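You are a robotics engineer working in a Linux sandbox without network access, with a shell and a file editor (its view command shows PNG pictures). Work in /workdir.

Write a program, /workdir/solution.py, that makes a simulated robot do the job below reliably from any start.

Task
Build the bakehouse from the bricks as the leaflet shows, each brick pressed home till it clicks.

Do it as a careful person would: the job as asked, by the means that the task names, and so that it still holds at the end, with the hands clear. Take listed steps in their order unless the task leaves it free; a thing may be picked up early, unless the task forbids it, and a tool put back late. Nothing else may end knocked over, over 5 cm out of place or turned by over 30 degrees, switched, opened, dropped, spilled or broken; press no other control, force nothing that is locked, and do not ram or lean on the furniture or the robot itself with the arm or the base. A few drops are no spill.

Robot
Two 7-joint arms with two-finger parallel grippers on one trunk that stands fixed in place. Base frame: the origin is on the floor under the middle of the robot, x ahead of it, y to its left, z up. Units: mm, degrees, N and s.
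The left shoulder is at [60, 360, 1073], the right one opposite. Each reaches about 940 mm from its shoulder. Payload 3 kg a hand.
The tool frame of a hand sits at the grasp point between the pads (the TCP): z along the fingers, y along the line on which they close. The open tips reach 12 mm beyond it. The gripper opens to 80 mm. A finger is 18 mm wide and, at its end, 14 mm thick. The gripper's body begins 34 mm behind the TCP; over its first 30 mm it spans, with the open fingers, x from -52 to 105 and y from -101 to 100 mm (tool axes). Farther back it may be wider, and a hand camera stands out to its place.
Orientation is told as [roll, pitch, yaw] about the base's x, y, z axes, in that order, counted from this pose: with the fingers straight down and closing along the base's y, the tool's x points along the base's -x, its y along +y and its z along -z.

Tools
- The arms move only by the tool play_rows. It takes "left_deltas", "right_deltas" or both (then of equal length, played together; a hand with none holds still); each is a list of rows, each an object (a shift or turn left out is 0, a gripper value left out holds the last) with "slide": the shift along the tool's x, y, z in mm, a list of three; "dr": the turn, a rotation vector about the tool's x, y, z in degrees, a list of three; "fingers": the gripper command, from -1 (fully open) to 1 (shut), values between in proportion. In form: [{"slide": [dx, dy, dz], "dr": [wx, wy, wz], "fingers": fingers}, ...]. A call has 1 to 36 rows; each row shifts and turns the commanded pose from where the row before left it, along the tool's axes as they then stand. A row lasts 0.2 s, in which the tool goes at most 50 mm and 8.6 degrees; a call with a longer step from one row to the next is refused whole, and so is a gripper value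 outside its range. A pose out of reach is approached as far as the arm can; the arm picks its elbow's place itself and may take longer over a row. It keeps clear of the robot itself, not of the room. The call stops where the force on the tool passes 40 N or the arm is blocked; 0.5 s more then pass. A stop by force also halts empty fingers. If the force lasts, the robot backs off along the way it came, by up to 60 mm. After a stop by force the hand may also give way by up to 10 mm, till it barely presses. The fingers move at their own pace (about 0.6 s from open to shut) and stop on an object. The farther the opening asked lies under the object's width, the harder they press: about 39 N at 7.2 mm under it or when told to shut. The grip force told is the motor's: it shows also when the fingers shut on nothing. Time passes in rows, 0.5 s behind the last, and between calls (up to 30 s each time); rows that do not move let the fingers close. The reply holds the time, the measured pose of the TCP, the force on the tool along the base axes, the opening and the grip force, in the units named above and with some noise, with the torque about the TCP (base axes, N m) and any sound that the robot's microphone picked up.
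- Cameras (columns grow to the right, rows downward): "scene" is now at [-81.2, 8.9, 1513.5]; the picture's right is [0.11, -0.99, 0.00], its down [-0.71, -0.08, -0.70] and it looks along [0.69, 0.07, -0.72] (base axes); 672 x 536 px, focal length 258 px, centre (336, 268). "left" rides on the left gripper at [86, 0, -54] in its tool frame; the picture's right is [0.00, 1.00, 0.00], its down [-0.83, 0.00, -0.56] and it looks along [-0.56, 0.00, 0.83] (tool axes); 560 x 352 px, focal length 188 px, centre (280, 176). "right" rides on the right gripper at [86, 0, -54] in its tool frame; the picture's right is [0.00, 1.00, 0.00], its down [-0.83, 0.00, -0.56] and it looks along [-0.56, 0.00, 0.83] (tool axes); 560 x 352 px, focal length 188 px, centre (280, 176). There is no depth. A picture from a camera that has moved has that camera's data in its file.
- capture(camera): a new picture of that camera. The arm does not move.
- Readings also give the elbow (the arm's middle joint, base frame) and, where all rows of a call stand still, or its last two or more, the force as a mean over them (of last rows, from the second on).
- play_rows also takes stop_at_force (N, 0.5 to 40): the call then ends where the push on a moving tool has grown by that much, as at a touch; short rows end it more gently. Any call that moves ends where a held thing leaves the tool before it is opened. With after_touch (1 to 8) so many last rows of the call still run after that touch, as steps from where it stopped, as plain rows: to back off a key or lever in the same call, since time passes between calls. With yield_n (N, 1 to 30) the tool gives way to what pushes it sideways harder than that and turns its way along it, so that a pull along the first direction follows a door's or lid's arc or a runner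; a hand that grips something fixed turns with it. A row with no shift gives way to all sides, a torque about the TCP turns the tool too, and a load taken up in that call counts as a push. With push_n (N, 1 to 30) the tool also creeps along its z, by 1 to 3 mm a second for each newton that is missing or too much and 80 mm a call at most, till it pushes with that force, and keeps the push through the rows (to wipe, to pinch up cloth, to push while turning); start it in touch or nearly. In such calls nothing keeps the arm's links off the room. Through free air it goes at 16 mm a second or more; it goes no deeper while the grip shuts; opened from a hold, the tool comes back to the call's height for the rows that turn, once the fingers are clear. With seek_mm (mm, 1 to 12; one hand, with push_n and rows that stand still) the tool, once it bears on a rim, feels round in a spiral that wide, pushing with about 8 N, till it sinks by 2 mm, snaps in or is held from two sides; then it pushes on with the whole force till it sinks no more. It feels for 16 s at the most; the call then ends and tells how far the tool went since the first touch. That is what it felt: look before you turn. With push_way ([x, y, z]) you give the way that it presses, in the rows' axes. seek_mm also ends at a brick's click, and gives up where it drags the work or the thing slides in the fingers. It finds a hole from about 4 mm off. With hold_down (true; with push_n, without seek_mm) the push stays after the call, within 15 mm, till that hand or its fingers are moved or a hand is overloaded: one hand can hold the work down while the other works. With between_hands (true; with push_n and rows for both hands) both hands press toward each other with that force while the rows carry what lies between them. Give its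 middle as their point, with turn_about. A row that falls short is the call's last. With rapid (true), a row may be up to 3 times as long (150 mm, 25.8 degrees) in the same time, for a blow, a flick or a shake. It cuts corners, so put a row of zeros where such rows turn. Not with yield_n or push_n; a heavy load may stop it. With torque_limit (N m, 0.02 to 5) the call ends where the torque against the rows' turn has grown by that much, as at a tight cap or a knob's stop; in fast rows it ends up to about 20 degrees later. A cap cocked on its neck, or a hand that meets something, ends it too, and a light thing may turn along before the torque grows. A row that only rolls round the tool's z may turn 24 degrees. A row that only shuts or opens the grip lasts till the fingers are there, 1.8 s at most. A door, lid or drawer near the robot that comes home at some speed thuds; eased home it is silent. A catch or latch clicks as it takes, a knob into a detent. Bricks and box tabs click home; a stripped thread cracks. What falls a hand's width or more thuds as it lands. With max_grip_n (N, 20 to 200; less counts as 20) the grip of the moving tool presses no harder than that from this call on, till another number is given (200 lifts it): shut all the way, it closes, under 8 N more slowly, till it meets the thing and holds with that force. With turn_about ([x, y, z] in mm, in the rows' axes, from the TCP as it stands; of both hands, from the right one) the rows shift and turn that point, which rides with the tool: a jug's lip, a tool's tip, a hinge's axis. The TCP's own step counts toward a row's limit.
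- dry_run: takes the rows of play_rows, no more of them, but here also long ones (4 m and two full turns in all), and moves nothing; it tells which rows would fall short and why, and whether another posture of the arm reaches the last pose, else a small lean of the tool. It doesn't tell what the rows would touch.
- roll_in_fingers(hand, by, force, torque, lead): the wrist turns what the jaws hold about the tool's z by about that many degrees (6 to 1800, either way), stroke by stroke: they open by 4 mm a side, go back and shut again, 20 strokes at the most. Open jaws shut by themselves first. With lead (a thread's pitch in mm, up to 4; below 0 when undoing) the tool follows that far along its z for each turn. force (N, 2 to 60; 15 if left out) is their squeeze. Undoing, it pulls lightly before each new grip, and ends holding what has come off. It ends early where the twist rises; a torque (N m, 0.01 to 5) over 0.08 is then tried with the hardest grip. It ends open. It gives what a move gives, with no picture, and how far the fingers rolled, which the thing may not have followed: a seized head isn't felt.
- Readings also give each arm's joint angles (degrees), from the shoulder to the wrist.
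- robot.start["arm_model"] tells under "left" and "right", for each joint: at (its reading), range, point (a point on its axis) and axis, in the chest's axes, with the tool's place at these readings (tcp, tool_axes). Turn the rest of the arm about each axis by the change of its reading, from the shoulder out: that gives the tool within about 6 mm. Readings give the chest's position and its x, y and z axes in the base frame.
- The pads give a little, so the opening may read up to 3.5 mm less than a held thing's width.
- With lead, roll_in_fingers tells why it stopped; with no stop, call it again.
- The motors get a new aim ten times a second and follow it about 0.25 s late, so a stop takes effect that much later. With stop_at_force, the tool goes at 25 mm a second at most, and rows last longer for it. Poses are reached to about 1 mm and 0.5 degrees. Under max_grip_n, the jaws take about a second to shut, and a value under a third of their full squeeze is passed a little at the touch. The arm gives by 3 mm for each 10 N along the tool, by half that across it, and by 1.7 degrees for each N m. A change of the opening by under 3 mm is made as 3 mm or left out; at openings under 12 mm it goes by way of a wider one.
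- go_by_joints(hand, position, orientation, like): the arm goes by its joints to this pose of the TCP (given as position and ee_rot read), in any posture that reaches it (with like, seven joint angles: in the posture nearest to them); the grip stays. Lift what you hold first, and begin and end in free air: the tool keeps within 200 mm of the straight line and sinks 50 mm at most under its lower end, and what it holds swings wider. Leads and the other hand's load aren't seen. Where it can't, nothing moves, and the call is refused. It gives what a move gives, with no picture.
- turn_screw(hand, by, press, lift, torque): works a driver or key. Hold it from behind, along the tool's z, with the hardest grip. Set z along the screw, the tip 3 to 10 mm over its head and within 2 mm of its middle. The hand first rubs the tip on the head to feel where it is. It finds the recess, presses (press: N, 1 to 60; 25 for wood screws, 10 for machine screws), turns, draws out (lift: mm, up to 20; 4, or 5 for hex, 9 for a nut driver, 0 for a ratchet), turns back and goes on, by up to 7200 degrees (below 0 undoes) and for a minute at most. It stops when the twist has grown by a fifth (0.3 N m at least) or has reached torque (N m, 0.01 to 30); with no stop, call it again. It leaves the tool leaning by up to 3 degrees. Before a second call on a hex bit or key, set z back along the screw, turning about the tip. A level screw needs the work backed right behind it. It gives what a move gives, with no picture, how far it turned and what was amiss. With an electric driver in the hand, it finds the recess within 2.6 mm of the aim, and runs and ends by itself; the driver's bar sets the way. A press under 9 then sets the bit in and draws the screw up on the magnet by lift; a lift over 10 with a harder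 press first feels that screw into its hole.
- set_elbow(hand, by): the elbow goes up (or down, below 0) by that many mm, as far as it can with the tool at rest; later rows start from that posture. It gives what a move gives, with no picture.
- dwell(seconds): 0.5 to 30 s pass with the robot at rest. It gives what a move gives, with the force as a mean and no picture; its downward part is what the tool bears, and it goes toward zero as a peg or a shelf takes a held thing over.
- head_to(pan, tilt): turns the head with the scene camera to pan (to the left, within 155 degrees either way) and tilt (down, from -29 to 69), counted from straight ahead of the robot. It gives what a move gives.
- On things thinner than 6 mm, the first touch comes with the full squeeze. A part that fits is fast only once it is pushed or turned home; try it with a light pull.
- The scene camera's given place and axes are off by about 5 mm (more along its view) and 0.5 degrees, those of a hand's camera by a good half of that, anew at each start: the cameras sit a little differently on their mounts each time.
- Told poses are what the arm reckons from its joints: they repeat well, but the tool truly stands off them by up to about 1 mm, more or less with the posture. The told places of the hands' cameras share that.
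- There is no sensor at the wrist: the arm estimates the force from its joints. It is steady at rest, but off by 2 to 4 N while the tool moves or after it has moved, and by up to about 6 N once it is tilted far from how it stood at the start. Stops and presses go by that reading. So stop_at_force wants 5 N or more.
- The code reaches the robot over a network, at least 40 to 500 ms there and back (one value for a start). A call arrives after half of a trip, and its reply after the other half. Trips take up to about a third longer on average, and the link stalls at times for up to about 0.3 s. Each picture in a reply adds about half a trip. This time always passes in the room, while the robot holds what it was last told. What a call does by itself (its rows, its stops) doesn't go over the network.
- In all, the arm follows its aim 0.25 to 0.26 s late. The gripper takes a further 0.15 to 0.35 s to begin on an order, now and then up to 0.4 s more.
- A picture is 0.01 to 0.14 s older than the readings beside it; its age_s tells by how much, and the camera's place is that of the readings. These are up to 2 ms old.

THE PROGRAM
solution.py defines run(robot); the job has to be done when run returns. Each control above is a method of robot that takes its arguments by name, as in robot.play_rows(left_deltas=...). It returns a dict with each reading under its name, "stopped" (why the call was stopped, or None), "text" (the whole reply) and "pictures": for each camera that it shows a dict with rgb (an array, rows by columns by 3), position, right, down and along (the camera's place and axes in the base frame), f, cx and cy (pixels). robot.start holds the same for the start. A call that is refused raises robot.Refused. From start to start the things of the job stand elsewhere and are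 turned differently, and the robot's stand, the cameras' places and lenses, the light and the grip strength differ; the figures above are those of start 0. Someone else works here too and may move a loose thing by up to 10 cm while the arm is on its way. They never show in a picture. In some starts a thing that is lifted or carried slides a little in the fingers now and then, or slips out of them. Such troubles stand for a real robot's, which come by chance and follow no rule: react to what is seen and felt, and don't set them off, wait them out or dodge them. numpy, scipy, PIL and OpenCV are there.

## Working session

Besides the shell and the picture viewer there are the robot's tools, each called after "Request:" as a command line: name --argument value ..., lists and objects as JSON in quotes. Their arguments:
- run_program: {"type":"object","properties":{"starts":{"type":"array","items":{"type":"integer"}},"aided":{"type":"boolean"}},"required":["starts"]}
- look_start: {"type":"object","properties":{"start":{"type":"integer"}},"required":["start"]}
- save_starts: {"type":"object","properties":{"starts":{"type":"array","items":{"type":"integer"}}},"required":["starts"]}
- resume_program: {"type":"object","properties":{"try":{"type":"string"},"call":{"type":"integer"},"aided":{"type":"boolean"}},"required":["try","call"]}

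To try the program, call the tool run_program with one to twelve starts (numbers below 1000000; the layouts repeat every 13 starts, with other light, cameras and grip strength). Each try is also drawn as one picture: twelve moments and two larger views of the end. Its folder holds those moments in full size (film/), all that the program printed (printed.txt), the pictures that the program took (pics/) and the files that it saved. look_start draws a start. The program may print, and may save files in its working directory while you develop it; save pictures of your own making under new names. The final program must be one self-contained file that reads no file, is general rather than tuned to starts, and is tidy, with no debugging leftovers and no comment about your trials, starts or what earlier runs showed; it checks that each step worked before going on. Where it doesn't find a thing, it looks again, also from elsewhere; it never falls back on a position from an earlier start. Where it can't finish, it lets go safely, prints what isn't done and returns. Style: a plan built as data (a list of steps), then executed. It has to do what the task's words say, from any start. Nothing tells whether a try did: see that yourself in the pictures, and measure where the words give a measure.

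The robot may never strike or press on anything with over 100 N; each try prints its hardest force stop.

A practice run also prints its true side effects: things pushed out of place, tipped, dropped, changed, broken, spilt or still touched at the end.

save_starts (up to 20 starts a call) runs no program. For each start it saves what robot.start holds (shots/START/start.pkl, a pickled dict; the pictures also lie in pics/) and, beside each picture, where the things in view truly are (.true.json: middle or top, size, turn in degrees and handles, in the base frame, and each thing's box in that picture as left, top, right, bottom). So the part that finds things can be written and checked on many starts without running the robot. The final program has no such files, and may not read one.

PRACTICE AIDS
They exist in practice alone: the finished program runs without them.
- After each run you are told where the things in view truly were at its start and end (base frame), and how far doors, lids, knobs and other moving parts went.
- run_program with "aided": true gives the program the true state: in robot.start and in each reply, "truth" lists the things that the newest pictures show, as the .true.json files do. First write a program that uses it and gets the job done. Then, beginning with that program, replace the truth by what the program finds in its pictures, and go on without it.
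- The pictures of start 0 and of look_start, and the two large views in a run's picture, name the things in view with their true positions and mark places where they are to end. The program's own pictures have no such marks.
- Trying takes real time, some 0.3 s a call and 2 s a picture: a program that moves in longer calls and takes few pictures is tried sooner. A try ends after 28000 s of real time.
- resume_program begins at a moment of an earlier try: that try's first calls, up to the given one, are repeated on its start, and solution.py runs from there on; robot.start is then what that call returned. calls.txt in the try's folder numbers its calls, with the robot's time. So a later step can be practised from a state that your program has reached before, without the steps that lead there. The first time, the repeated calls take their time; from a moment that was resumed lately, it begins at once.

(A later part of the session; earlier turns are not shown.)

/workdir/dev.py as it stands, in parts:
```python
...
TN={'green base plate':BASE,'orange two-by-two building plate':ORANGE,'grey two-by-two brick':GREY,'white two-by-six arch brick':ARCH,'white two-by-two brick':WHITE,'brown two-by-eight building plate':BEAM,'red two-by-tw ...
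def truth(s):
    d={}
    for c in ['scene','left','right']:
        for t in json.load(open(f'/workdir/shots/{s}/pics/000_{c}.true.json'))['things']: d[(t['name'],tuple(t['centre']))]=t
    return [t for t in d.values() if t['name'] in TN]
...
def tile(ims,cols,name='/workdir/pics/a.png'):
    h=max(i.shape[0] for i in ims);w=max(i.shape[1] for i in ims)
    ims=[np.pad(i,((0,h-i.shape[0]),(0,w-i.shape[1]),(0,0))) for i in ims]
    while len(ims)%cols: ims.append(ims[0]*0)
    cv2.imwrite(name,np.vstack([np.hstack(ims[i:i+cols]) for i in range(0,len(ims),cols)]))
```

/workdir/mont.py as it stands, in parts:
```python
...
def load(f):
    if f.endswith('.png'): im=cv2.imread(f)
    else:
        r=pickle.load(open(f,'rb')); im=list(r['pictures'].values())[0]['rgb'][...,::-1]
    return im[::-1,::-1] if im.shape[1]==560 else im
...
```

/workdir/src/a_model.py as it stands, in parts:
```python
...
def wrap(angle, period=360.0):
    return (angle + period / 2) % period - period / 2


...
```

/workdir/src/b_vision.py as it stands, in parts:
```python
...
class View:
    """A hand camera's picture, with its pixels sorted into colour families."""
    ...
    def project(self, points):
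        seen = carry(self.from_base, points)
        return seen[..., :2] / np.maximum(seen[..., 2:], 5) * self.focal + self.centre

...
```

```bash
cd /workdir && cat src/b_vision.py && cat dev.py && cat t5.py
```

```text
# ------------------------------------------------------------------------------------------
# Pictures

CAMERA_IN_TOOL = pose((86.3, 0, -54.1)) @ pose(turn=(0, 0, 90)) @ pose(turn=(-34.2, 0, 0))
UNSEEN, TABLE, GREENISH, NEUTRAL, REDDISH, WARM = range(6)
FAMILY = {"green": GREENISH, "white": NEUTRAL, "grey": NEUTRAL, "black": NEUTRAL, "red": REDDISH,
          "brown": WARM, "orange": WARM, "yellow": WARM}
FINE = 4  # drawings are made this many times finer than the picture


def blur(image, sigma):
    return cv2.GaussianBlur(image, (0, 0), sigma)


def disc(radius):
    return cv2.getStructuringElement(cv2.MORPH_ELLIPSE, (2 * int(radius) + 1,) * 2)


def finger_pieces(width):
    """Convex pieces that cover both fingers, in the tool frame."""
    pieces = []
    for side in (-1, 1):
        def ys(inner, outer):
            return side * (width / 2 + inner), side * (width / 2 + outer)
        pieces += [corners((-9.5, 9.5), ys(0, 14.5), (-5.5, 13)),
                   np.r_[corners((-10, 10), ys(8, 15), (-5,)), corners((-12, 12), ys(17, 27), (-22,))],
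                   corners((-12, 12), ys(10, 27), (-40, -19))]
    return pieces


class View:
    """A hand camera's picture, with its pixels sorted into colour families."""

    def __init__(self, picture, mount, width):
        self.rgb = picture["rgb"].astype(np.float32)
        self.focal, self.centre = picture["f"], np.array([picture["cx"], picture["cy"]])
        self.size = np.array(self.rgb.shape[1::-1])
        axes = np.stack([picture["right"], picture["down"], picture["along"]], 1)
        self.told = pose(picture["position"], Rotation.from_matrix(axes).as_rotvec(degrees=True))
        self.tool = self.told @ inv(CAMERA_IN_TOOL)
        self.width = width
        self.use_mount(mount)
        self.sort_colours()

    def use_mount(self, mount):
        self.camera = self.told @ mount
        self.eye = self.camera[:3, 3]
        self.from_base = inv(self.camera)
        pieces = finger_pieces(self.width) + [corners((-22, 22), (-105, 105), (-45, -31))]
        self.hand = self.cover([carry(self.tool, piece) for piece in pieces], 3)

    def project(self, points):
        seen = carry(self.from_base, points)
        return seen[..., :2] / np.maximum(seen[..., 2:], 5) * self.focal + self.centre

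    def on_plane(self, pixels, z):
        flat_rays = (np.asarray(pixels, float) - self.centre) / self.focal
        rays = np.concatenate([flat_rays, np.ones_like(flat_rays[..., :1])], -1) @ self.camera[:3, :3].T
        return self.eye + rays * (z - self.eye[2]) / np.minimum(rays[..., 2:], -1e-3)

    def cover(self, pieces, margin=0):
        """The pixels that convex pieces (points in the base frame) cover."""
        mask = np.zeros(self.size[::-1], np.uint8)
        for piece in pieces:
            cv2.fillConvexPoly(mask, np.round((hull(self.project(piece)) - 0.5) * 8).astype(np.int32), 1, shift=3)
        return cv2.dilate(mask, disc(margin)) > 0

    def sort_colours(self):
        """The purple table top serves as the reference that takes the colour cast out."""
        smooth = blur(self.rgb, 0.8)
        red, green, blue = np.log(smooth + 8).transpose(2, 0, 1)
        purple = ((red + blue) / 2 - green > 0.14) & (blue > green + 0.03) & (red < blue + 0.35) & ~self.hand
        reference = np.median(smooth[purple], 0) if purple.sum() > 500 else (118, 96, 133)
        self.logs = np.log(smooth / np.float32(reference) * np.float32((120, 90, 150)) + 8)
        a, b = self.chroma(self.logs)
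        self.family = np.select(
            [(0.45 * a + 0.89 * b > 0.21) & (a < 0.45) & (a > -0.05), a < -0.16, np.hypot(a, b) < 0.27, b > -0.45 * a],
            [TABLE, GREENISH, NEUTRAL, REDDISH], WARM).astype(np.uint8)

    @staticmethod
    def chroma(logs):
        return logs[..., 0] - logs[..., 1] - 0.09, logs[..., 2] - logs[..., 1] - 0.13

    def colour_of(self, mask, family):
        """The name of the colour of a patch of one family."""
        logs = self.logs[mask]
        if family == NEUTRAL:
            light = logs.mean(1)
            return "white" if np.percentile(light, 70) > 5.12 else "grey" if np.percentile(light, 35) > 3.95 else "black"
        if family == WARM:
            a, b = self.chroma(np.median(logs, 0))
            return "brown" if np.median(logs[:, 0]) < 4.85 else "yellow" if a < -0.33 * b else "orange"
        return "green" if family == GREENISH else "red"

    def from_above(self, image, z, origin, shape, step):
        """An image laid out on the level z: columns run along x, rows along y."""
        grid = np.array([[step, 0, origin[0]], [0, step, origin[1]], [0, 0, z], [0, 0, 1]])
        lens = np.array([[self.focal, 0, self.centre[0] - 0.5], [0, self.focal, self.centre[1] - 0.5], [0, 0, 1]])
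        to_pixels = lens @ self.from_base[:3] @ grid
        laid = cv2.warpPerspective(image.astype(np.float32), to_pixels, shape,
                                   flags=cv2.INTER_LINEAR | cv2.WARP_INVERSE_MAP)
        columns, rows = np.meshgrid(np.arange(shape[0]), np.arange(shape[1]))
        return laid * (to_pixels[2, 0] * columns + to_pixels[2, 1] * rows + to_pixels[2, 2] > 1)


def match_outline(view, kind, evidence, guess, radius, yaws, step):
    """The place near a guessed pose, and the yaw, at which a part's outline covers the most evidence."""
    level = guess[2, 3] + kind.height / 2
    middle = guess[:2, 3]
    outlines = []
    for yaw in yaws:
        rays = carry(flat(0, 0, 0, yaw - yaw_of(guess)) @ shifted(guess, -guess[:3, 3]), kind.points)
        rays += guess[:3, 3] - view.eye
        outlines.append(hull(view.eye + rays * (level - view.eye[2]) / rays[:, 2:]) - middle)
    inner = int(min(np.abs(np.concatenate(outlines)).max(), 200) / step) + 2
    reach = int(radius / step) + 1
    laid = view.from_above(evidence, level, middle - (inner + reach) * step, (2 * (inner + reach) + 1,) * 2, step)
    best = (-np.inf, guess)
    for yaw, outline in zip(yaws, outlines):
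        stamp = np.zeros((2 * inner + 1,) * 2, np.uint8)
        cv2.fillConvexPoly(stamp, np.round((outline / step + inner) * 8).astype(np.int32), 1, shift=3)
        scores = cv2.matchTemplate(laid, stamp.astype(np.float32), cv2.TM_CCORR)
        top = scores.max()
        if top > best[0]:
            rows, columns = np.nonzero(scores >= top - 0.002 * abs(top))
            place = middle + (np.array([columns.mean(), rows.mean()]) - reach) * step
            best = (top, flat(*place, guess[2, 3], yaw - yaw_of(guess)) @ shifted(guess, -guess[:3, 3]))
    return best[1]


def fit_outline(view, kind, evidence, guess, radius, yaw_range):
    """Outline matching, coarse and then fine."""
    coarse = np.clip(norm(kind.half) / 25, 1, 2)
    turn = np.clip(200 / norm(kind.half), 2, 8)
    spans = [(radius, np.arange(-yaw_range, yaw_range + 1e-6, turn), coarse),
             (4, np.linspace(-turn, turn, 7), coarse / 2), (2, np.linspace(-turn, turn, 5) / 3, 0.5)]
    for radius, turns, step in spans:
        guess = match_outline(view, kind, evidence, guess, radius,
                              yaw_of(guess) + (np.zeros(1) if kind.form == "round" else turns), step)
    return guess


def draw(canvas, solid, placed, focal, centre, first_shade):
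    """Paints a solid's shade numbers; placed is its pose in the camera frame."""
    def paint(polygons, shade):
        seen = carry(placed, polygons)
        seen = seen[seen[..., 2].min(1) > 10]
        if len(seen):
            pixels = (seen[..., :2] / seen[..., 2:] * focal + centre) * FINE - 0.5
            cv2.fillPoly(canvas, list(np.round(pixels * 16).astype(np.int32)), int(first_shade + shade), shift=4)

    eye = inv(placed)[:3, 3]
    for polygons, normal, shade in solid.faces:
        facing = (eye - polygons[:, 0]) @ normal > 0
        if facing.any():
            paint(polygons[facing], shade)
    sight = eye - solid.holes
    slip = sight[:, :2] * HOLE_DEPTH / (np.abs(sight[:, 2:]) + HOLE_DEPTH)
    shows = (norm(slip, axis=1) < 1.9 * HOLE_RADIUS) & (sight[:, 2] > 0)
    if shows.any():
        slip = slip[shows]
        angles = (np.arctan2(slip[:, 1:], slip[:, :1])
                  + np.arccos(norm(slip, axis=1, keepdims=True) / 2 / HOLE_RADIUS) * np.linspace(-1, 1, 7))
        arc = np.stack([np.cos(angles), np.sin(angles)], -1) * HOLE_RADIUS
        floor = np.concatenate([arc, slip[:, None] - arc[:, 1:-1]], 1)
        paint(solid.holes[shows][:, None] + np.pad(floor, ((0, 0), (0, 0), (0, 1))), HOLE_FLOOR)


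Fit = namedtuple("Fit", "pose information misfit")


def fit_looks(view, group, guess, leeway, scales=(1.4, 0.9, 0.7, 0.7), behind=(), hidden=None, prior=None):
    """Refines the pose of a rigid group of parts until its drawing matches the picture.

    group lists (kind, pose in the group), behind lists (solid, pose in the base frame) in drawing
    order. leeway gives the spread of the six pose values about the prior (0 holds one fixed).
    The faces' colours are fitted too, and only local contrast counts, so shadows and glare do not.
    """
    leeway = np.array(leeway, float)
    free = np.flatnonzero(leeway)
    prior = guess if prior is None else prior
    points = np.concatenate([carry(at, kind.box) for kind, at in group])
    pixels = view.project(carry(guess, points))
    low = np.clip(pixels.min(0) - 12, 0, view.size - 24).astype(int)
    high = np.clip(pixels.max(0) + 12, low + 24, view.size).astype(int)
    window = np.s_[low[1]:high[1], low[0]:high[0]]
    size = tuple(int(n) for n in high - low)
    usable = ~(view.hand if hidden is None else hidden)[window]
    eye = carry(inv(guess), view.eye)
    group = sorted(group, key=lambda part: (round(part[1][2, 3]), -norm(part[1][:3, 3] - eye)))
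    backdrop = np.zeros((size[1] * FINE, size[0] * FINE), np.uint8)
    for i, (solid, at) in enumerate(behind):
        draw(backdrop, solid, view.from_base @ at, view.focal, view.centre - low, 1 + i * SHADES)
    own = 1 + len(behind) * SHADES
    mm_per_pixel = norm(eye - points.mean(0)) / view.focal
    nudges = 0.6 * mm_per_pixel * np.r_[np.ones(3), np.full(3, 57.3 / norm(points, axis=1).mean())]

    def drawing(at):
        canvas = backdrop.copy()
        for i, (kind, local) in enumerate(group):
            draw(canvas, kind, view.from_base @ at @ local, view.focal, view.centre - low, own + i * SHADES)
        return canvas

    def shrunk(image):
        return cv2.resize(image, size, interpolation=cv2.INTER_AREA).astype(np.float32)

    result = Fit(guess, np.zeros((6, 6)), 1.0)
    for scale in scales:
        soft = np.hypot(scale, 0.6)
        canvas = drawing(result.pose)
        seen = blur(view.rgb[window], scale)
        near = cv2.dilate(shrunk(cv2.compare(canvas, own, cv2.CMP_GE)), disc(2 * scale + 2)) > 0
        near &= usable
        if near.sum() < 40:
            return Fit(guess, np.zeros((6, 6)), 1.0)
        shades = np.flatnonzero(cv2.calcHist([canvas], [0], None, [256], [0, 256]))
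        shares = np.stack([blur(shrunk(cv2.compare(canvas, int(s), cv2.CMP_EQ)), soft)[near] / 255 for s in shades], 1)
        kernel = (int(6 * soft + 2) | 1,) * 2
        weight = near.astype(np.float32)[..., None]

        def local_mean(image):
            def spread(values):
                return cv2.blur(cv2.blur(values, kernel), kernel).reshape(values.shape)
            return spread(image * weight) / (spread(weight) + 1e-4)

        for _ in range(2):
            weighted = shares * weight[near]
            means = weighted.T @ seen[near] / (weighted.sum(0)[:, None] + 1e-6)
            colours = np.linalg.solve(weighted.T @ shares + 0.3 * np.eye(len(shades)),
                                      weighted.T @ seen[near] + 0.3 * means)
            model = np.zeros_like(seen)
            model[near] = shares @ colours
            seen_detail, model_detail = seen - local_mean(seen), model - local_mean(model)
            gain = np.clip((local_mean(seen_detail * model_detail) + 10) / (local_mean(model_detail ** 2) + 10), 0, 3)
            residual = seen_detail - gain * model_detail
            error = local_mean((residual ** 2).sum(-1, keepdims=True))
            weight = near[..., None] / (1 + error / (3 * np.median(error[near]) + 4))
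        palette = np.zeros((256, 1, 3), np.uint8)
        palette[shades, 0] = np.clip(0.8 * colours + 20, 0, 255)
        slopes = []
        for i in free:
            nudge = np.eye(6)[i] * nudges[i] * soft
            ahead, back = (shrunk(cv2.applyColorMap(drawing(result.pose @ pose(d[:3], d[3:])), palette))
                           for d in (nudge, -nudge))
            change = blur(ahead - back, soft) / (0.8 * 2 * nudge[i])
            slopes.append((gain * (change - local_mean(change)))[near].ravel())
        slopes, weights, errors = np.array(slopes, float), np.repeat(weight[near], 3), residual[near].ravel()
        weights = weights / (np.average(errors ** 2, weights=weights) * 12 * np.pi * soft ** 2 + 1e-6)
        information = np.zeros((6, 6))
        information[np.ix_(free, free)] = (slopes * weights) @ slopes.T
        stiffness = leeway[free] ** -2
        step = np.zeros(6)
        step[free] = np.linalg.solve(information[np.ix_(free, free)] + np.diag(stiffness),
                                     slopes @ (weights * errors) - stiffness * six(inv(prior) @ result.pose)[free])
        misfit = np.sqrt((errors ** 2).sum() / ((seen_detail[near] ** 2).sum() + 1e-6))
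        result = Fit(result.pose @ pose(step[:3], step[3:]), information, misfit)
    return result


Sighting = namedtuple("Sighting", "kind pose score outline distance")


def sight_parts(view, table, hidden=None, around=None, radius=np.inf):
    """The patches on the table in one picture, each with the part that fits it (None if none does)."""
    hidden = view.hand if hidden is None else hidden | view.hand
    hidden = np.pad(hidden[1:-1, 1:-1], 1, constant_values=True)
    sightings = []
    for family in (GREENISH, NEUTRAL, REDDISH, WARM):
        mask = ((view.family == family) & ~hidden).astype(np.uint8)
        mask = cv2.morphologyEx(cv2.morphologyEx(mask, cv2.MORPH_CLOSE, disc(1)), cv2.MORPH_OPEN, disc(2))
        for contour in cv2.findContours(mask, cv2.RETR_EXTERNAL, cv2.CHAIN_APPROX_SIMPLE)[0]:
            outline = hull(view.on_plane(contour[:, 0] + 0.5, table + 10))
            middle = (outline.max(0) + outline.min(0)) / 2
            distance = norm(np.r_[middle, table] - view.eye)
            if (not 120 < cv2.contourArea(outline) < 24000 or np.ptp(outline, axis=0).max() > 230
                    or distance > 2.4 * (view.eye[2] - table)
                    or (around is not None and norm(middle - around[:2]) > radius)):
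                continue
            patch = cv2.drawContours(np.zeros_like(mask), [contour], 0, 1, -1)
            rim = (cv2.dilate(patch, disc(5)) > cv2.dilate(patch, disc(2))) & ~hidden
            if (view.family[rim] == TABLE).sum() < 0.4 * rim.sum() or not rim.any():
                continue
            cut = (cv2.dilate(patch, disc(2))[hidden]).any()
            patch = patch > 0
            colour = view.colour_of(patch & (view.family == family), family)
            evidence = np.where(patch, 1, np.where(hidden, 0, np.where(view.family == TABLE, -1, -0.5)))
            best = Sighting(None, flat(*middle, table), 0.0, outline, distance)
            for kind in KINDS:
                if kind.colour == colour and not cut:
                    at = fit_outline(view, kind, evidence, flat(*middle, table), 12, kind.period / 2)
                    drawn = view.cover([carry(at, kind.points)])
                    score = (drawn & patch).sum() / (drawn | patch).sum()
                    if score > max(best.score, 0.6):
                        best = Sighting(kind, at, score, outline, distance)
            sightings.append(best)
    return sightings

import glob,pickle,json,time,sys
exec(''.join(open(f).read() for f in sorted(glob.glob('/workdir/src/[a-y]_*.py'))))
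np.set_printoptions(precision=2,suppress=True,linewidth=170)
TN={'green base plate':BASE,'orange two-by-two building plate':ORANGE,'grey two-by-two brick':GREY,'white two-by-six arch brick':ARCH,'white two-by-two brick':WHITE,'brown two-by-eight building plate':BEAM,'red two-by-two brick':RED,'red two-by-three sloped brick':ROOF,'black two-by-two brick':BLACK,'brown two-by-two brick':BROWN,'white round brick':ROUND,'yellow two-by-two sloped brick':YELLOW}
def truth(s):
    d={}
    for c in ['scene','left','right']:
        for t in json.load(open(f'/workdir/shots/{s}/pics/000_{c}.true.json'))['things']: d[(t['name'],tuple(t['centre']))]=t
    return [t for t in d.values() if t['name'] in TN]
FC=np.array([(0,0,0),(150,80,120),(0,180,0),(200,200,200),(0,0,255),(0,160,255)],np.uint8)
def overlay(view,parts=(),sc=1,fam=False,col=(0,255,255)):
    im=FC[view.family] if fam else view.rgb[...,::-1].astype(np.uint8).copy()
    im=cv2.resize(im,None,fx=sc,fy=sc,interpolation=cv2.INTER_NEAREST if fam else cv2.INTER_CUBIC)
    for c in cv2.findContours(view.hand.astype(np.uint8),cv2.RETR_LIST,cv2.CHAIN_APPROX_SIMPLE)[0]: cv2.polylines(im,[((c+.5)*sc).astype(np.int32)],True,(255,200,0),1)
    for kind,at in parts:
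        eye=carry(inv(at),view.eye)
        for P,n,sh in kind.faces:
            if sh in (6,7,8,9,11): continue
            for p in P[(eye-P[:,0])@n>0]: cv2.polylines(im,[np.round((view.project(carry(at,p))*sc-.5)*16).astype(np.int32)],True,col,1,cv2.LINE_AA,4)
    return np.ascontiguousarray(im[::-1,::-1])
def tile(ims,cols,name='/workdir/pics/a.png'):
    h=max(i.shape[0] for i in ims);w=max(i.shape[1] for i in ims)
    ims=[np.pad(i,((0,h-i.shape[0]),(0,w-i.shape[1]),(0,0))) for i in ims]
    while len(ims)%cols: ims.append(ims[0]*0)
    cv2.imwrite(name,np.vstack([np.hstack(ims[i:i+cols]) for i in range(0,len(ims),cols)]))
from dev import *
ims=[];bad=0;tot=0;sc={};t0=time.time();err=[]
for s in range(int(sys.argv[1]),int(sys.argv[2])):
    st=pickle.load(open(f'shots/{s}/start.pkl','rb'));tr=truth(s)
    for c in ('left','right'):
        v=View(st['pictures'][c],np.eye(4),80);S=sight_parts(v,740)
        for q in S:
            if q.kind is None: continue
            t=min(tr,key=lambda t:norm(t['centre'][:2]-q.pose[:2,3]));d=norm(t['centre'][:2]-q.pose[:2,3]);tot+=1
            dy=wrap(yaw_of(q.pose)-t['yaw'],q.kind.period) if q.kind is not ROUND else 0
            if TN[t['name']] is not q.kind or d>14 or abs(dy)>12: bad+=1;print(s,c,q.kind.name,'|',t['name'],round(d,1),round(dy),round(q.score,2),round(q.distance))
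            else: sc.setdefault(q.kind.name,[]).append(q.score);err.append((d,abs(dy)))
        if len(ims)<6: ims+=[overlay(v,[(q.kind,q.pose) for q in S if q.kind],1.5),overlay(v,[],1.5,True)]
print(bad,tot,time.time()-t0,np.mean(err,0),{k:(len(x),round(min(x),2),round(np.median(x),2)) for k,x in sc.items()});tile(ims,2)
```

```bash
cd /workdir && cat lib0.py && cat vis0.py && cat mont.py && cat solution.py | tail -60
```

```text
import numpy as np, pickle, time
from scipy.spatial.transform import Rotation as Rot
R0=np.diag([-1.,1,-1])
def rot_of(rpy): return Rot.from_euler('xyz',rpy,degrees=True).as_matrix()@R0
class Bot:
    def __init__(s,robot):
        s.r=robot; s.last=robot.start; s.n=0
    def pose(s,h): return np.array(s.last[h+'_position'],float), rot_of(s.last[h+'_ee_rot'])
    def rows(s,h,p,R,fingers=None,step=45,astep=8):
        p0,Ra=s.pose(h)
        rv=Rot.from_matrix(Ra.T@R).as_rotvec(degrees=True)
        n=int(max(1,np.ceil(np.linalg.norm(p-p0)/step),np.ceil(np.linalg.norm(rv)/astep)))
        rows=[];Rc=Ra
        for i in range(n):
            row={'slide':(Rc.T@(p-p0)/n).tolist(),'dr':(rv/n).tolist()}
            if fingers is not None: row['fingers']=fingers
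            rows.append(row); Rc=Rc@Rot.from_rotvec(rv/n,degrees=True).as_matrix()
        return rows
    def play(s,h,rows,**k):
        s.last=s.r.play_rows(**{h+'_deltas':rows},**k); return s.last
    def move(s,h,p,R,fingers=None,step=45,**k):
        rows=s.rows(h,np.array(p,float),R,fingers,step)
        for i in range(0,len(rows),36): s.play(h,rows[i:i+36],**k)
        return s.last
    def snap(s,c,name=None):
        r=s.r.capture(camera=c)
        if name: pickle.dump(r,open(name+'.pkl','wb'))
        return r['pictures'][c]
def brief(r,h,tag=''):
    extra=[l for l in r['text'].split('\n') if not any(l.startswith(k) for k in ('t:','left_','right_','chest','head','left joints','right joints'))]
    print(tag,'t',r['t'],r[h+'_position'],r[h+'_ee_rot'],'F',r[h+'_wrist_force'],'T',r[h+'_torque'],'w',r[h+'_width'],r[h+'_finger_force'],'| stopped:',r['stopped'],extra,flush=True)
def find(tr,name,near=None):
    c=[t for t in tr if t['name']==name]
    if near is not None: c.sort(key=lambda t:np.hypot(t['centre'][0]-near[0],t['centre'][1]-near[1]))
    return c[0] if c else None
def fcmd(w): return float(np.clip(1-w/40,-1,1))
def wrap(a,m): return (a+m/2)%m-m/2
import numpy as np, cv2, pickle
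from scipy.spatial.transform import Rotation as Rot
SS=4
def pose(xyz=(0,0,0),rv=(0,0,0)):
    T=np.eye(4);T[:3,:3]=Rot.from_rotvec(rv,degrees=True).as_matrix();T[:3,3]=xyz;return T
def camT(p):
    T=np.eye(4);M=np.stack([p['right'],p['down'],p['along']],1).astype(float)
    u,_,v=np.linalg.svd(M);T[:3,:3]=u@v;T[:3,3]=p['position'];return T
G=dict(sr=4.68,sh=4.2,hr=2.85,gap=0.2,hd=3.8,H=19.2,P=6.4,lip=3.4)
class Shape:
    def __init__(s,nx,ny,h,g=G,slope=0,round_=False):
        a=nx*8-g['gap'];b=ny*8-g['gap'];s.h=h;s.layers=[]
        if round_:
            t=np.linspace(0,2*np.pi,17);c=np.c_[np.cos(t),np.sin(t)]*a
            for i in range(16): s.add([[np.r_[c[i],0],np.r_[c[i+1],0],np.r_[c[i+1],h],np.r_[c[i],h]]],1+i//4)
            s.add([np.c_[c[:-1],np.full(16,h)]],0)
        else:
            prof=[(-a,0),(a,0)]+([(a,g['lip']),(-nx*8+16,h)] if slope else [(a,h)])+[(-a,h)]
            s.add([[(x,-b,z) for x,z in prof]],1);s.add([[(x,b,z) for x,z in prof[::-1]]],2)
            n=len(prof)
            for i in range(1,n):
                (x0,z0),(x1,z1)=prof[i],prof[(i+1)%n]
                s.add([[(x0,-b,z0),(x0,b,z0),(x1,b,z1),(x1,-b,z1)]],0 if z0==z1 else 3 if i==1 else 4 if i==n-1 else 5)
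        st=np.array([(16*i-8*nx+8,16*j-8*ny+8,h) for i in range(1 if slope else nx) for j in range(ny)],float)[:,None]
        t=np.linspace(0,2*np.pi,17);c=np.c_[np.cos(t),np.sin(t),0*t];up=np.array([0,0,g['sh']])
        for i in range(16): s.add(st+np.array([c[i]*g['sr'],c[i+1]*g['sr'],c[i+1]*g['sr']+up,c[i]*g['sr']+up]),6+i//4)
        s.add(st+c[:-1]*g['sr']+up,10)
        s.add(st+c[:-1]*g['hr']+up,11)
        s.holes=st[:,0]+up;s.ring=c[:-1]*g['hr'];s.hd=g['hd'];s.hr=g['hr']
        s.box=np.array([(x,y,z) for x in(-a,a) for y in(-b,b) for z in (0,h+g['sh'])])
    def add(s,polys,cls):
        P=np.array(polys,float);n=np.cross(P[0,1]-P[0,0],P[0,2]-P[0,1]);s.layers.append((P,n,cls))
NC=13
def draw(lab,shape,T,f,c,base):
    R=T[:3,:3];t=T[:3,3];eye=-R.T@t
    def put(P,cls):
        Q=P@R.T+t
        Q=Q[Q[...,2].min(1)>15]
        if len(Q):
            uv=np.round(((Q[...,:2]/Q[...,2:]*f+c)*SS-.5)*16).astype(np.int32)
            cv2.fillPoly(lab,list(uv),base+cls,shift=4)
    for P,n,cls in shape.layers:
        v=(eye-P[:,0])@n>0
        if v.any(): put(P[v],cls)
    d=eye-shape.holes
    off=d[:,:2]/(d[:,2:]+shape.hd)*shape.hd;L=np.hypot(*off.T)
    ok=(L<1.9*shape.hr)&(d[:,2]>0)
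    if ok.any():
        off=off[ok];L=L[ok];a=np.arctan2(off[:,1],off[:,0])[:,None]+np.arccos(L/2/shape.hr)[:,None]*np.linspace(-1,1,7)
        arc=np.stack([np.cos(a),np.sin(a)],-1)*shape.hr
        lens=np.concatenate([arc,off[:,None]-arc[:,1:-1]],1)
        put(shape.holes[ok][:,None]+np.concatenate([lens,0*lens[...,:1]],-1),12)
def blur(a,s): return cv2.GaussianBlur(a,(0,0),s) if s>0 else a
def fit(pic,scene,x0,steps,sig,ignore=None,sched=(2.,1.2,.7,.7,.7),psf=.6,dbg=None,prior=None):
    """scene(x)-> list of (shape,T in camera)"""
    img=pic['rgb'].astype(np.float32);f=pic['f'];c0=np.array([pic['cx'],pic['cy']])
    x=np.array(x0,float);x0=x.copy() if prior is None else prior;sig=np.array(sig,float)
    sh,T=scene(x)[-1];Q=sh.box@T[:3,:3].T+T[:3,3];uv=Q[:,:2]/np.maximum(Q[:,2:],15)*f+c0
    lo=np.clip(uv.min(0)-10,0,[540,332]).astype(int);hi=np.clip(uv.max(0)+10,lo+20,[560,352]).astype(int)
    w,h=hi-lo;I0=img[lo[1]:hi[1],lo[0]:hi[0]]
    def labels(x):
        lab=np.zeros((h*SS,w*SS),np.uint8)
        for k,(sh,T) in enumerate(scene(x)): draw(lab,sh,T,f,c0-lo,1+k*NC)
        return lab
    small=lambda a:cv2.resize(a,(w,h),interpolation=cv2.INTER_AREA)
    keep=np.ones((h,w),np.float32) if ignore is None else 1-ignore[lo[1]:hi[1],lo[0]:hi[0]].astype(np.float32)
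    for s in sched:
        lab=labels(x);I=blur(I0,s);sg=np.hypot(s,psf)
        ids=np.flatnonzero(cv2.calcHist([lab],[0],None,[256],[0,256]).ravel())
        C=np.stack([blur(small(cv2.compare(lab,int(k),cv2.CMP_EQ)).astype(np.float32)/255,sg) for k in ids],-1)
        obj=small(cv2.compare(lab,NC*(len(scene(x))-1),cv2.CMP_GT))>0
        near=cv2.dilate(obj.astype(np.uint8),cv2.getStructuringElement(cv2.MORPH_ELLIPSE,(int(4*s+4)|1,)*2))*keep
        m=near>0;W=near.copy();ksz=(int(6*sg+2)|1,)*2
        box=lambda a:cv2.blur(cv2.blur(a,ksz),ksz)
        for it in range(2):
            A=C[m];ww=W[m][:,None];y=I[m]
            mean=(A.T@(y*ww))/(A.T@ww+1e-6)
            col=np.linalg.solve(A.T@(A*ww)+.3*np.eye(len(ids)),A.T@(y*ww)+.3*mean).astype(np.float32)
            M=C@col
            W3=W[...,None];nw=box(W)[...,None]+1e-4
            hp=lambda a:a-box(a*W3)/nw
            Ih,Mh=hp(I),hp(M)
            S=np.clip((box(W3*Ih*Mh)/nw+10)/(box(W3*Mh*Mh)/nw+10),0,3)
            r=Ih-S*Mh
            e=box(near*(r*r).sum(-1))/(box(near)+1e-4);sc=np.median(e[m])*3+4
            W=near/(1+e/sc)
        lut=np.zeros((256,1,3),np.uint8);lut[ids,0]=np.clip(col*.8+20,0,255)
        def paint(x):
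            return blur(small(cv2.applyColorMap(labels(x),lut)).astype(np.float32)/.8,sg)
        J=[]
        for i,d in enumerate(steps):
            dx=np.zeros(len(x));dx[i]=d*sg
            J.append((S*hp(paint(x+dx)-paint(x-dx)))[m].ravel()/(2*d*sg))
        J=np.stack(J,1).astype(float);ww=np.repeat(W[m],3);rr=r[m].ravel()
        var=(ww*rr*rr).sum()/ww.sum()*3*4*np.pi*sg*sg
        H=J.T@(J*ww[:,None])/var
        dx=np.linalg.solve(H+np.diag(sig**-2.),J.T@(ww*rr)/var-(x-x0)/sig**2)
        x=x+dx
    if dbg is not None: dbg.append(np.hstack([I,M,128+3*r*near[...,None]]).clip(0,255).astype(np.uint8))
    return x,H,np.sqrt((rr*rr).sum()/(Ih[m]**2).sum()),dx
def show(dbg,sc=1):
    W=max(d.shape[1] for d in dbg)
    cv2.imwrite('pics/a.png',cv2.resize(np.vstack([np.pad(d[::-1,::-1,::-1],((0,0),(0,W-d.shape[1]),(0,0))) for d in dbg]),None,fx=sc,fy=sc,interpolation=cv2.INTER_CUBIC))
import pickle,cv2,sys,numpy as np
def load(f):
    if f.endswith('.png'): im=cv2.imread(f)
    else:
        r=pickle.load(open(f,'rb')); im=list(r['pictures'].values())[0]['rgb'][...,::-1]
    return im[::-1,::-1] if im.shape[1]==560 else im
cols=int(sys.argv[1]);sc=float(sys.argv[2])
ims=[cv2.resize(load(f),None,fx=sc,fy=sc,interpolation=cv2.INTER_CUBIC) for f in sys.argv[3:]]
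while len(ims)%cols: ims.append(ims[0]*0)
cv2.imwrite('pics/a.png',np.vstack([np.hstack(ims[i:i+cols]) for i in range(0,len(ims),cols)]))
import numpy as np, pickle, time
from scipy.spatial.transform import Rotation as Rot
R0=np.diag([-1.,1,-1])
def rot_of(rpy): return Rot.from_euler('xyz',rpy,degrees=True).as_matrix()@R0
class Bot:
    def __init__(s,robot):
        s.r=robot; s.last=robot.start; s.n=0
    def pose(s,h): return np.array(s.last[h+'_position'],float), rot_of(s.last[h+'_ee_rot'])
    def rows(s,h,p,R,fingers=None,step=45,astep=8):
        p0,Ra=s.pose(h)
        rv=Rot.from_matrix(Ra.T@R).as_rotvec(degrees=True)
        n=int(max(1,np.ceil(np.linalg.norm(p-p0)/step),np.ceil(np.linalg.norm(rv)/astep)))
        rows=[];Rc=Ra
        for i in range(n):
            row={'slide':(Rc.T@(p-p0)/n).tolist(),'dr':(rv/n).tolist()}
            if fingers is not None: row['fingers']=fingers
            rows.append(row); Rc=Rc@Rot.from_rotvec(rv/n,degrees=True).as_matrix()
        return rows
    def play(s,h,rows,**k):
        s.last=s.r.play_rows(**{h+'_deltas':rows},**k); return s.last
    def move(s,h,p,R,fingers=None,step=45,**k):
        rows=s.rows(h,np.array(p,float),R,fingers,step)
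        for i in range(0,len(rows),36): s.play(h,rows[i:i+36],**k)
        return s.last
    def snap(s,c,name=None):
        r=s.r.capture(camera=c)
        if name: pickle.dump(r,open(name+'.pkl','wb'))
        return r['pictures'][c]
def brief(r,h,tag=''):
    extra=[l for l in r['text'].split('\n') if not any(l.startswith(k) for k in ('t:','left_','right_','chest','head','left joints','right joints'))]
    print(tag,'t',r['t'],r[h+'_position'],r[h+'_ee_rot'],'F',r[h+'_wrist_force'],'T',r[h+'_torque'],'w',r[h+'_width'],r[h+'_finger_force'],'| stopped:',r['stopped'],extra,flush=True)
def find(tr,name,near=None):
    c=[t for t in tr if t['name']==name]
    if near is not None: c.sort(key=lambda t:np.hypot(t['centre'][0]-near[0],t['centre'][1]-near[1]))
    return c[0] if c else None
def fcmd(w): return float(np.clip(1-w/40,-1,1))
def wrap(a,m): return (a+m/2)%m-m/2
def run(robot):
    b=Bot(robot);h='right'
    k=[0]
    def shot(cmd):
        r=robot.capture(camera=h); r['cmd']=cmd; r['reading']={k:v for k,v in b.last.items() if k!='pictures'}; pickle.dump(r,open(f's{k[0]}.pkl','wb'));k[0]+=1
    R=rot_of([0,0,0]);b.move(h,[649,-289,790],R)
    shot([0,0,0,0])
    for d in [(.3,0,0,0)]*4+[(-.3,0,0,0)]*4+[(0,.3,0,0)]*4+[(0,-.3,0,0)]*4+[(0,0,0,.3)]*3+[(0,0,0,-.3)]*3:
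        b.play(h,[{'slide':list(d[:3]),'dr':[0,0,d[3]]}]);shot(d)
    for d in [(0,0,0,0)]*2+[(.3,.3,0,.3)]*4+[(-.3,-.3,0,-.3)]*4:
        b.play(h,[{'slide':[4+d[0],4+d[1],-8],'dr':[0,0,d[3]+2]},{},{'slide':[-4,-4,8],'dr':[0,0,-2]}]);shot(d)
    for d in [(0,0,2,0)]*4:
        b.play(h,[{'slide':list(d[:3]),'dr':[0,0,d[3]]}]);shot(d)
```

View /workdir/start0/pics/000_scene.png

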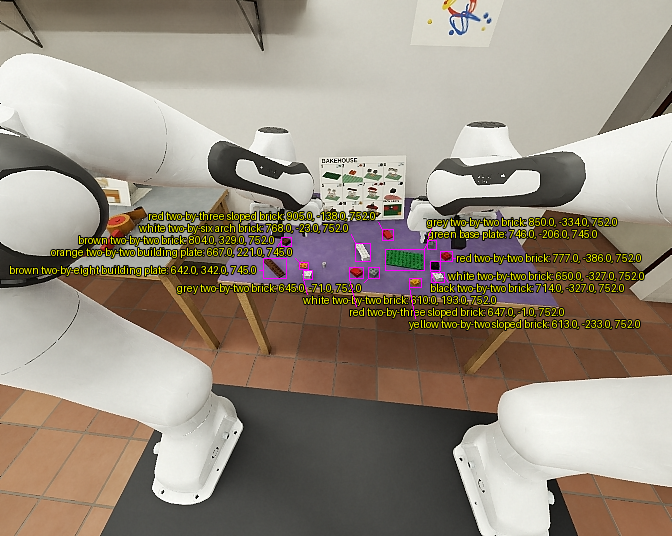

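```bash
cd /workdir && python -c "
from dev import *
for s in range(13):
    print(s,' | '.join(f\"{TN[t['name']].name.replace(' brick','').replace('green ','')[:10]} {t['centre'][0]:.0f},{t['centre'][1]:.0f},{t['yaw']:.0f}\" for t in truth(s)))
"; ls runs/*; cat runs/008_start9/calls.txt | head -8
```

```text
0 base plate 746,-206,83 | orange pla 667,221,88 | grey 850,-334,168 | grey 645,-71,-35 | white arch 768,-23,-157 | white 650,-327,-71 | white 610,193,-96 | long brown 642,342,-133 | red 777,-386,-54 | red slope 905,-138,-146 | red slope 647,-1,46 | black 714,-327,-91 | brown 804,329,-118 | yellow slo 613,-233,36 | white roun 671,133,126
1 base plate 782,-127,109 | orange pla 647,123,143 | grey 855,-332,49 | grey 868,-437,93 | white arch 659,377,144 | white 644,-225,-91 | white 916,300,174 | long brown 778,90,25 | red 696,11,-170 | red slope 618,5,-77 | red slope 716,-453,-24 | black 745,-349,173 | brown 626,231,109 | yellow slo 662,-111,-177 | white roun 580,153,-88
2 base plate 749,-118,90 | orange pla 738,216,73 | grey 887,-268,36 | grey 727,-347,41 | white arch 888,-133,-75 | white 616,-310,-132 | white 655,27,174 | long brown 910,169,153 | red 801,-406,173 | red slope 680,-425,115 | red slope 603,-415,1 | black 650,-501,97 | brown 659,263,10 | yellow slo 689,-264,-67 | white roun 796,190,-148
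3 base plate 715,6,-6 | orange pla 669,259,178 | grey 628,-456,-81 | grey 730,-133,-87 | white arch 619,354,-90 | white 722,-220,-178 | white 787,298,47 | long brown 821,155,164 | red 877,-172,-152 | red slope 855,-241,144 | red slope 925,-285,-97 | black 647,-334,69 | brown 612,202,-44 | yellow slo 934,-492,133 | white roun 583,-1,141
4 base plate 829,22,178 | orange pla 694,166,158 | grey 837,-356,-84 | grey 751,-163,7 | white arch 711,376,-107 | white 678,29,-42 | white 757,145,32 | long brown 883,362,-31 | red 597,-86,153 | red slope 782,-102,133 | red slope 672,-220,155 | black 748,-407,-19 | brown 668,-59,14 | yellow slo 686,-346,46 | white roun 611,166,-23
5 base plate 780,56,99 | orange pla 632,403,-156 | grey 759,-250,58 | grey 759,-74,80 | white arch 614,223,129 | white 690,-165,6 | white 768,498,110 | long brown 752,285,-165 | red 885,-116,146 | red slope 628,-181,-156 | red slope 668,-4,-42 | black 646,-292,172 | brown 706,205,-157 | yellow slo 601,-99,65 | white roun 626,82,-172
6 base plate 842,-20,-46 | orange pla 587,161,-74 | grey 688,-9,-145 | grey 606,87,-68 | white arch 715,186,96 | white 685,-218,-176 | white 656,143,162 | long brown 824,214,-143 | red 819,-372,155 | red slope 618,-109,18 | red slope 610,-39,-97 | black 710,-135,-29 | brown 717,393,-102 | yellow slo 676,-387,-152 | white roun 766,117,-82
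7 base plate 800,67,8 | orange pla 629,-95,36 | grey 785,-42,177 | grey 675,-18,-178 | white arch 770,209,26 | white 811,-415,148 | white 624,298,-159 | long brown 643,480,149 | red 729,-153,-163 | red slope 699,-329,-151 | red slope 615,56,-172 | black 923,-196,-108 | brown 862,304,170 | yellow slo 612,-20,-172 | white roun 579,245,117
8 base plate 820,190,-174 | orange pla 773,-35,-166 | grey 844,-19,-93 | grey 809,-305,44 | white arch 716,393,86 | white 740,46,101 | white 670,280,-146 | long brown 630,392,-108 | red 809,-226,79 | red slope 696,-251,-122 | red slope 611,-166,-151 | black 879,39,-58 | brown 657,178,-162 | yellow slo 792,-104,-39 | white roun 887,390,-136
9 base plate 629,-289,-90 | orange pla 832,298,-47 | grey 595,-432,-100 | grey 778,-80,115 | white arch 831,5,52 | white 786,-281,-147 | white 695,239,61 | long brown 643,361,93 | red 654,-520,6 | red slope 706,-99,135 | red slope 798,-192,15 | black 759,-525,-67 | brown 748,51,-133 | yellow slo 861,-451,-35 | white roun 588,-52,157
10 base plate 797,141,-26 | orange pla 620,339,-104 | grey 859,-395,80 | grey 813,-36,-142 | white arch 754,-155,104 | white 673,-25,-83 | white 665,245,-7 | long brown 775,345,-7 | red 668,-232,-131 | red slope 605,115,112 | red slope 731,-354,-80 | black 886,-44,74 | brown 598,44,-174 | yellow slo 852,-264,-26 | white roun 620,-70,-102
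11 base plate 800,-92,136 | orange pla 788,176,21 | grey 658,-24,164 | grey 656,-105,-80 | white arch 803,434,31 | white 692,-384,-48 | white 737,41,-56 | long brown 626,174,-97 | red 733,-322,131 | red slope 595,-130,12 | red slope 850,-318,-14 | black 743,-229,-60 | brown 634,361,4 | yellow slo 665,-262,-47 | white roun 770,279,-31
12 base plate 871,118,123 | orange pla 807,526,18 | grey 656,-116,-38 | grey 740,-309,176 | white arch 848,-53,24 | white 738,-219,101 | white 694,290,-2 | long brown 633,165,91 | red 747,-118,87 | red slope 696,-44,135 | red slope 680,-269,97 | black 750,117,150 | brown 690,186,-119 | yellow slo 592,-258,165 | white roun 837,275,12
runs/002_start8:
pics

runs/003_start8:
calls.txt
far.pkl
film
film.png
pics
printed.txt
scene1.pkl
solution.py

runs/004_start8:
calls.txt
far.pkl
film
film.png
leaf_0_0.pkl
leaf_0_1.pkl
leaf_0_2.pkl
leaf_0_3.pkl
leaf_1_0.pkl
leaf_1_1.pkl
leaf_1_2.pkl
leaf_1_3.pkl
leaf_2_0.pkl
leaf_2_1.pkl
leaf_2_2.pkl
leaf_2_3.pkl
pics
printed.txt
scene1.pkl
solution.py

runs/005_start8:
calls.txt
film
film.png
g0.pkl
g0r.pkl
g1.pkl
g1r.pkl
g2.pkl
g2l.pkl
g2r.pkl
g3.pkl
g3l.pkl
g3r.pkl
leaf_0.pkl
leaf_1.pkl
leaf_2.pkl
leaf_3.pkl
leaf_4.pkl
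pics
printed.txt
solution.py

runs/006_start9:
calls.txt
film
film.png
held1.pkl
held2.pkl
held3.pkl
in1.pkl
in2.pkl
in3.pkl
near1.pkl
near2.pkl
near3.pkl
pics
pre1.pkl
pre2.pkl
pre3.pkl
printed.txt
solution.py

runs/007_start9:
cal0.pkl
cal1.pkl
cal2.pkl
cal3.pkl
cal4.pkl
cal5.pkl
cal6.pkl
cal7.pkl
cal8.pkl
calls.txt
drag1.pkl
drag2.pkl
drag3.pkl
drag4.pkl
film
film.png
pics
printed.txt
solution.py

runs/008_start9:
calls.txt
film
film.png
pics
printed.txt
s0.pkl
s1.pkl
s10.pkl
s11.pkl
s12.pkl
s13.pkl
s14.pkl
s15.pkl
s16.pkl
s17.pkl
s18.pkl
s19.pkl
s2.pkl
s20.pkl
s21.pkl
s22.pkl
s23.pkl
s24.pkl
s25.pkl
s26.pkl
s27.pkl
s28.pkl
s29.pkl
s3.pkl
s30.pkl
s31.pkl
s32.pkl
s33.pkl
s34.pkl
s35.pkl
s36.pkl
s4.pkl
s5.pkl
s6.pkl
s7.pkl
s8.pkl
s9.pkl
solution.py
1 2.3 s play_rows
2 2.6 s capture
3 3.8 s play_rows
4 4.2 s capture
5 5.4 s play_rows
6 5.7 s capture
7 7.0 s play_rows
8 7.3 s capture
```

```bash
cd /workdir && cat runs/007_start9/printed.txt | cut -c1-260 | tail -22; python - <<'E'
from dev import *
for s in range(13):
    o=[]
    for t in truth(s):
        c=np.array(t['centre'][:2]);ds=[(norm(c-(60,360*g)),g) for g in (1,-1)];d,g=min(ds)
        if d>765:
            az=np.degrees(np.arctan2(c[1]-360*g,c[0]-60));k=TN[t['name']]
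            o.append(f"{k.name[:12]} d{d:.0f} dev{wrap(t['yaw']-az,min(k.period,180)):.0f}")
    print(s,' | '.join(o))
E
```

```text
r 0.3 t 48.4 [626.4, -304.8, 793.7] [0.1, 0.3, -101.4] F [1.2, 1.6, 0.4] T [-0.01, 0.15, -0.12] w 80.0 0.0 | stopped: None []
r -0.3 t 49.5 [626.4, -304.8, 793.7] [0.1, 0.3, -101.4] F [1.1, 1.5, 0.6] T [-0.01, 0.14, -0.12] w 80.0 0.0 | stopped: None []
r -0.3 t 50.6 [626.4, -304.8, 793.7] [0.1, 0.3, -100.9] F [1.3, 1.5, 0.3] T [0.02, 0.14, -0.08] w 80.0 0.1 | stopped: None []
r -0.3 t 51.7 [626.4, -304.8, 793.7] [0.1, 0.3, -100.9] F [1.3, 1.2, 0.4] T [0.04, 0.13, -0.08] w 80.0 0.0 | stopped: None []
z 5.0 t 52.8 [626.7, -305.1, 788.4] [0.1, 0.3, -100.9] F [1.0, 1.3, 0.1] T [-0.16, 0.08, -0.04] w 80.0 0.1 | stopped: None []
z 5.0 t 53.9 [626.5, -305.0, 783.7] [0.1, 0.2, -100.9] F [1.2, 1.9, 1.3] T [-0.12, 0.15, 0.03] w 80.0 0.1 | stopped: None []
z -5.0 t 55.0 [626.5, -304.8, 788.3] [0.1, 0.3, -100.9] F [0.3, 1.9, 0.4] T [-0.2, 0.09, -0.04] w 80.0 0.0 | stopped: None []
z -5.0 t 56.0 [626.5, -304.7, 793.9] [0.1, 0.3, -100.9] F [0.6, 1.1, 0.6] T [-0.08, 0.08, -0.06] w 80.0 0.2 | stopped: None []
z 5.0 t 57.0 [626.3, -305.0, 787.9] [0.1, 0.2, -100.9] F [-0.1, 1.6, 0.4] T [-0.14, 0.11, -0.15] w 80.0 0.0 | stopped: None []
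z 5.0 t 58.1 [626.6, -305.0, 783.6] [0.1, 0.3, -100.9] F [0.9, 1.8, 1.4] T [-0.21, 0.26, -0.01] w 80.0 0.1 | stopped: None []
z -5.0 t 59.2 [626.4, -305.0, 788.3] [0.1, 0.3, -100.9] F [1.0, 1.0, -0.1] T [-0.09, 0.05, 0.04] w 80.0 0.1 | stopped: None []
z -5.0 t 60.3 [626.6, -304.8, 793.7] [0.2, 0.3, -100.9] F [1.2, 0.6, 0.3] T [-0.1, 0.03, 0.07] w 80.0 0.1 | stopped: None []
touch t 62.6 [626.5, -305.0, 787.5] [0.1, 0.3, -100.9] F [0.9, 0.9, 1.2] T [-0.05, 0.17, 0.06] w 80.0 0.1 | stopped: None []
drag t 63.7 [625.2, -308.0, 785.7] [0.1, 0.3, -100.9] F [1.1, 0.5, 0.9] T [-0.07, 0.13, 0.16] w 80.0 0.1 | stopped: None ['right hand out of reach, approached as far as the arm can: row 1 (row 1: joint 7 at its end (1 is at the shoulder); short by 1.0 mm and 0
{'name': 'green base plate', 'centre': [629.0, -289.0, 745.0], 'size': [160.0, 96.0, 11.0], 'yaw': -90.0, 'tilt': 0, 'foot_top_z': [740.0, 751.0]}
turn t 66.6 [626.3, -308.1, 763.5] [-0.1, 0.3, -124.7] F [1.9, 2.3, 7.6] T [0.0, 0.22, 0.06] w 80.0 0.0 | stopped: None []
{'name': 'green base plate', 'centre': [630.0, -289.0, 745.0], 'size': [160.0, 96.0, 11.0], 'yaw': -92.0, 'tilt': 0, 'foot_top_z': [740.0, 750.0]}
drag t 69.6 [677.9, -344.0, 763.5] [-0.1, 0.2, -124.8] F [-1.7, 1.5, 8.8] T [-0.2, 0.31, -0.08] w 80.0 0.1 | stopped: None []
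{'name': 'green base plate', 'centre': [682.0, -325.0, 745.0], 'size': [160.0, 96.0, 11.0], 'yaw': -92.0, 'tilt': 0, 'foot_top_z': [740.0, 750.0]}
up t 71.2 [678.5, -345.4, 790.1] [-0.1, 0.2, -124.7] F [0.9, 1.3, 0.5] T [-0.26, 0.06, 0.04] w 80.0 0.1 | stopped: None []
up t 72.2 [678.4, -345.4, 819.8] [0.0, 0.2, -124.7] F [0.9, 0.7, 0.4] T [-0.1, 0.12, -0.12] w 80.0 0.0 | stopped: None []
{'name': 'green base plate', 'centre': [682.0, -325.0, 745.0], 'size': [160.0, 96.0, 11.0], 'yaw': -92.0, 'tilt': 0, 'foot_top_z': [740.0, 751.0]}
0 grey brick d790 dev-14 | white arch d784 dev-2 | red slope d874 dev19
1 grey brick d795 dev-43 | grey brick d812 dev8 | white brick d858 dev-2 | long brown p d767 dev46
2 grey brick d832 dev30 | white arch d859 dev90 | long brown p d871 dev-14
3 long brown p d788 dev-1 | red brick d838 dev15 | red slope d804 dev-45 | red slope d868 dev78 | yellow slope d884 dev-38
4 green base p d840 dev22 | grey brick d777 dev6 | long brown p d823 dev-31 | red slope d767 dev-67
5 green base p d782 dev-58 | red brick d860 dev40
6 green base p d853 dev-69 | long brown p d778 dev48
7 green base p d796 dev30 | grey brick d792 dev-27 | black brick d878 dev-29 | brown brick d804 dev-6
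8 green base p d779 dev19 | orange plate d784 dev-11 | grey brick d855 dev-27 | black brick d880 dev-37 | yellow slope d775 dev-58 | white round  d828 dev42
9 orange plate d774 dev-42 | grey brick d771 dev4 | white arch d849 dev77 | yellow slope d806 dev-29
10 green base p d769 dev-9 | grey brick d800 dev-7 | grey brick d820 dev15 | black brick d884 dev-37 | yellow slope d798 dev-33
11 green base p d787 dev-64 | red slope d791 dev-17
12 green base p d846 dev-40 | orange plate d765 dev5 | white arch d846 dev3 | white round  d782 dev18
```

```bash
cd /workdir && python - <<'E'
from dev import *
ims=[]
for s in (0,14,28,42,17,31):
    st=pickle.load(open(f'shots/{s}/start.pkl','rb'));tr=truth(s)
    row=[]
    for nm in ('black two-by-two brick','brown two-by-two brick','orange two-by-two building plate','brown two-by-eight building plate','grey two-by-two brick','white round brick','yellow two-by-two sloped brick','red two-by-two brick'):
        best=None
        for c in ('left','right'):
            v=View(st['pictures'][c],np.eye(4),80)
            for t in tr:
                if t['name']==nm:
                    p=v.project(np.array(t['centre'],float));d=norm(v.eye-t['centre'])
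                    if 25<p[0]<535 and 25<p[1]<325 and (best is None or d<best[0]): best=(d,v,p)
        if best is None: ims.append(np.zeros((192,192,3),np.uint8));continue
        _,v,p=best;x,y=p.astype(int)
        ims.append(cv2.resize(v.rgb[y-24:y+24,x-24:x+24,::-1].astype(np.uint8)[::-1,::-1],None,fx=4,fy=4,interpolation=cv2.INTER_NEAREST))
tile(ims,8)
E
```

```text
(no output)
```

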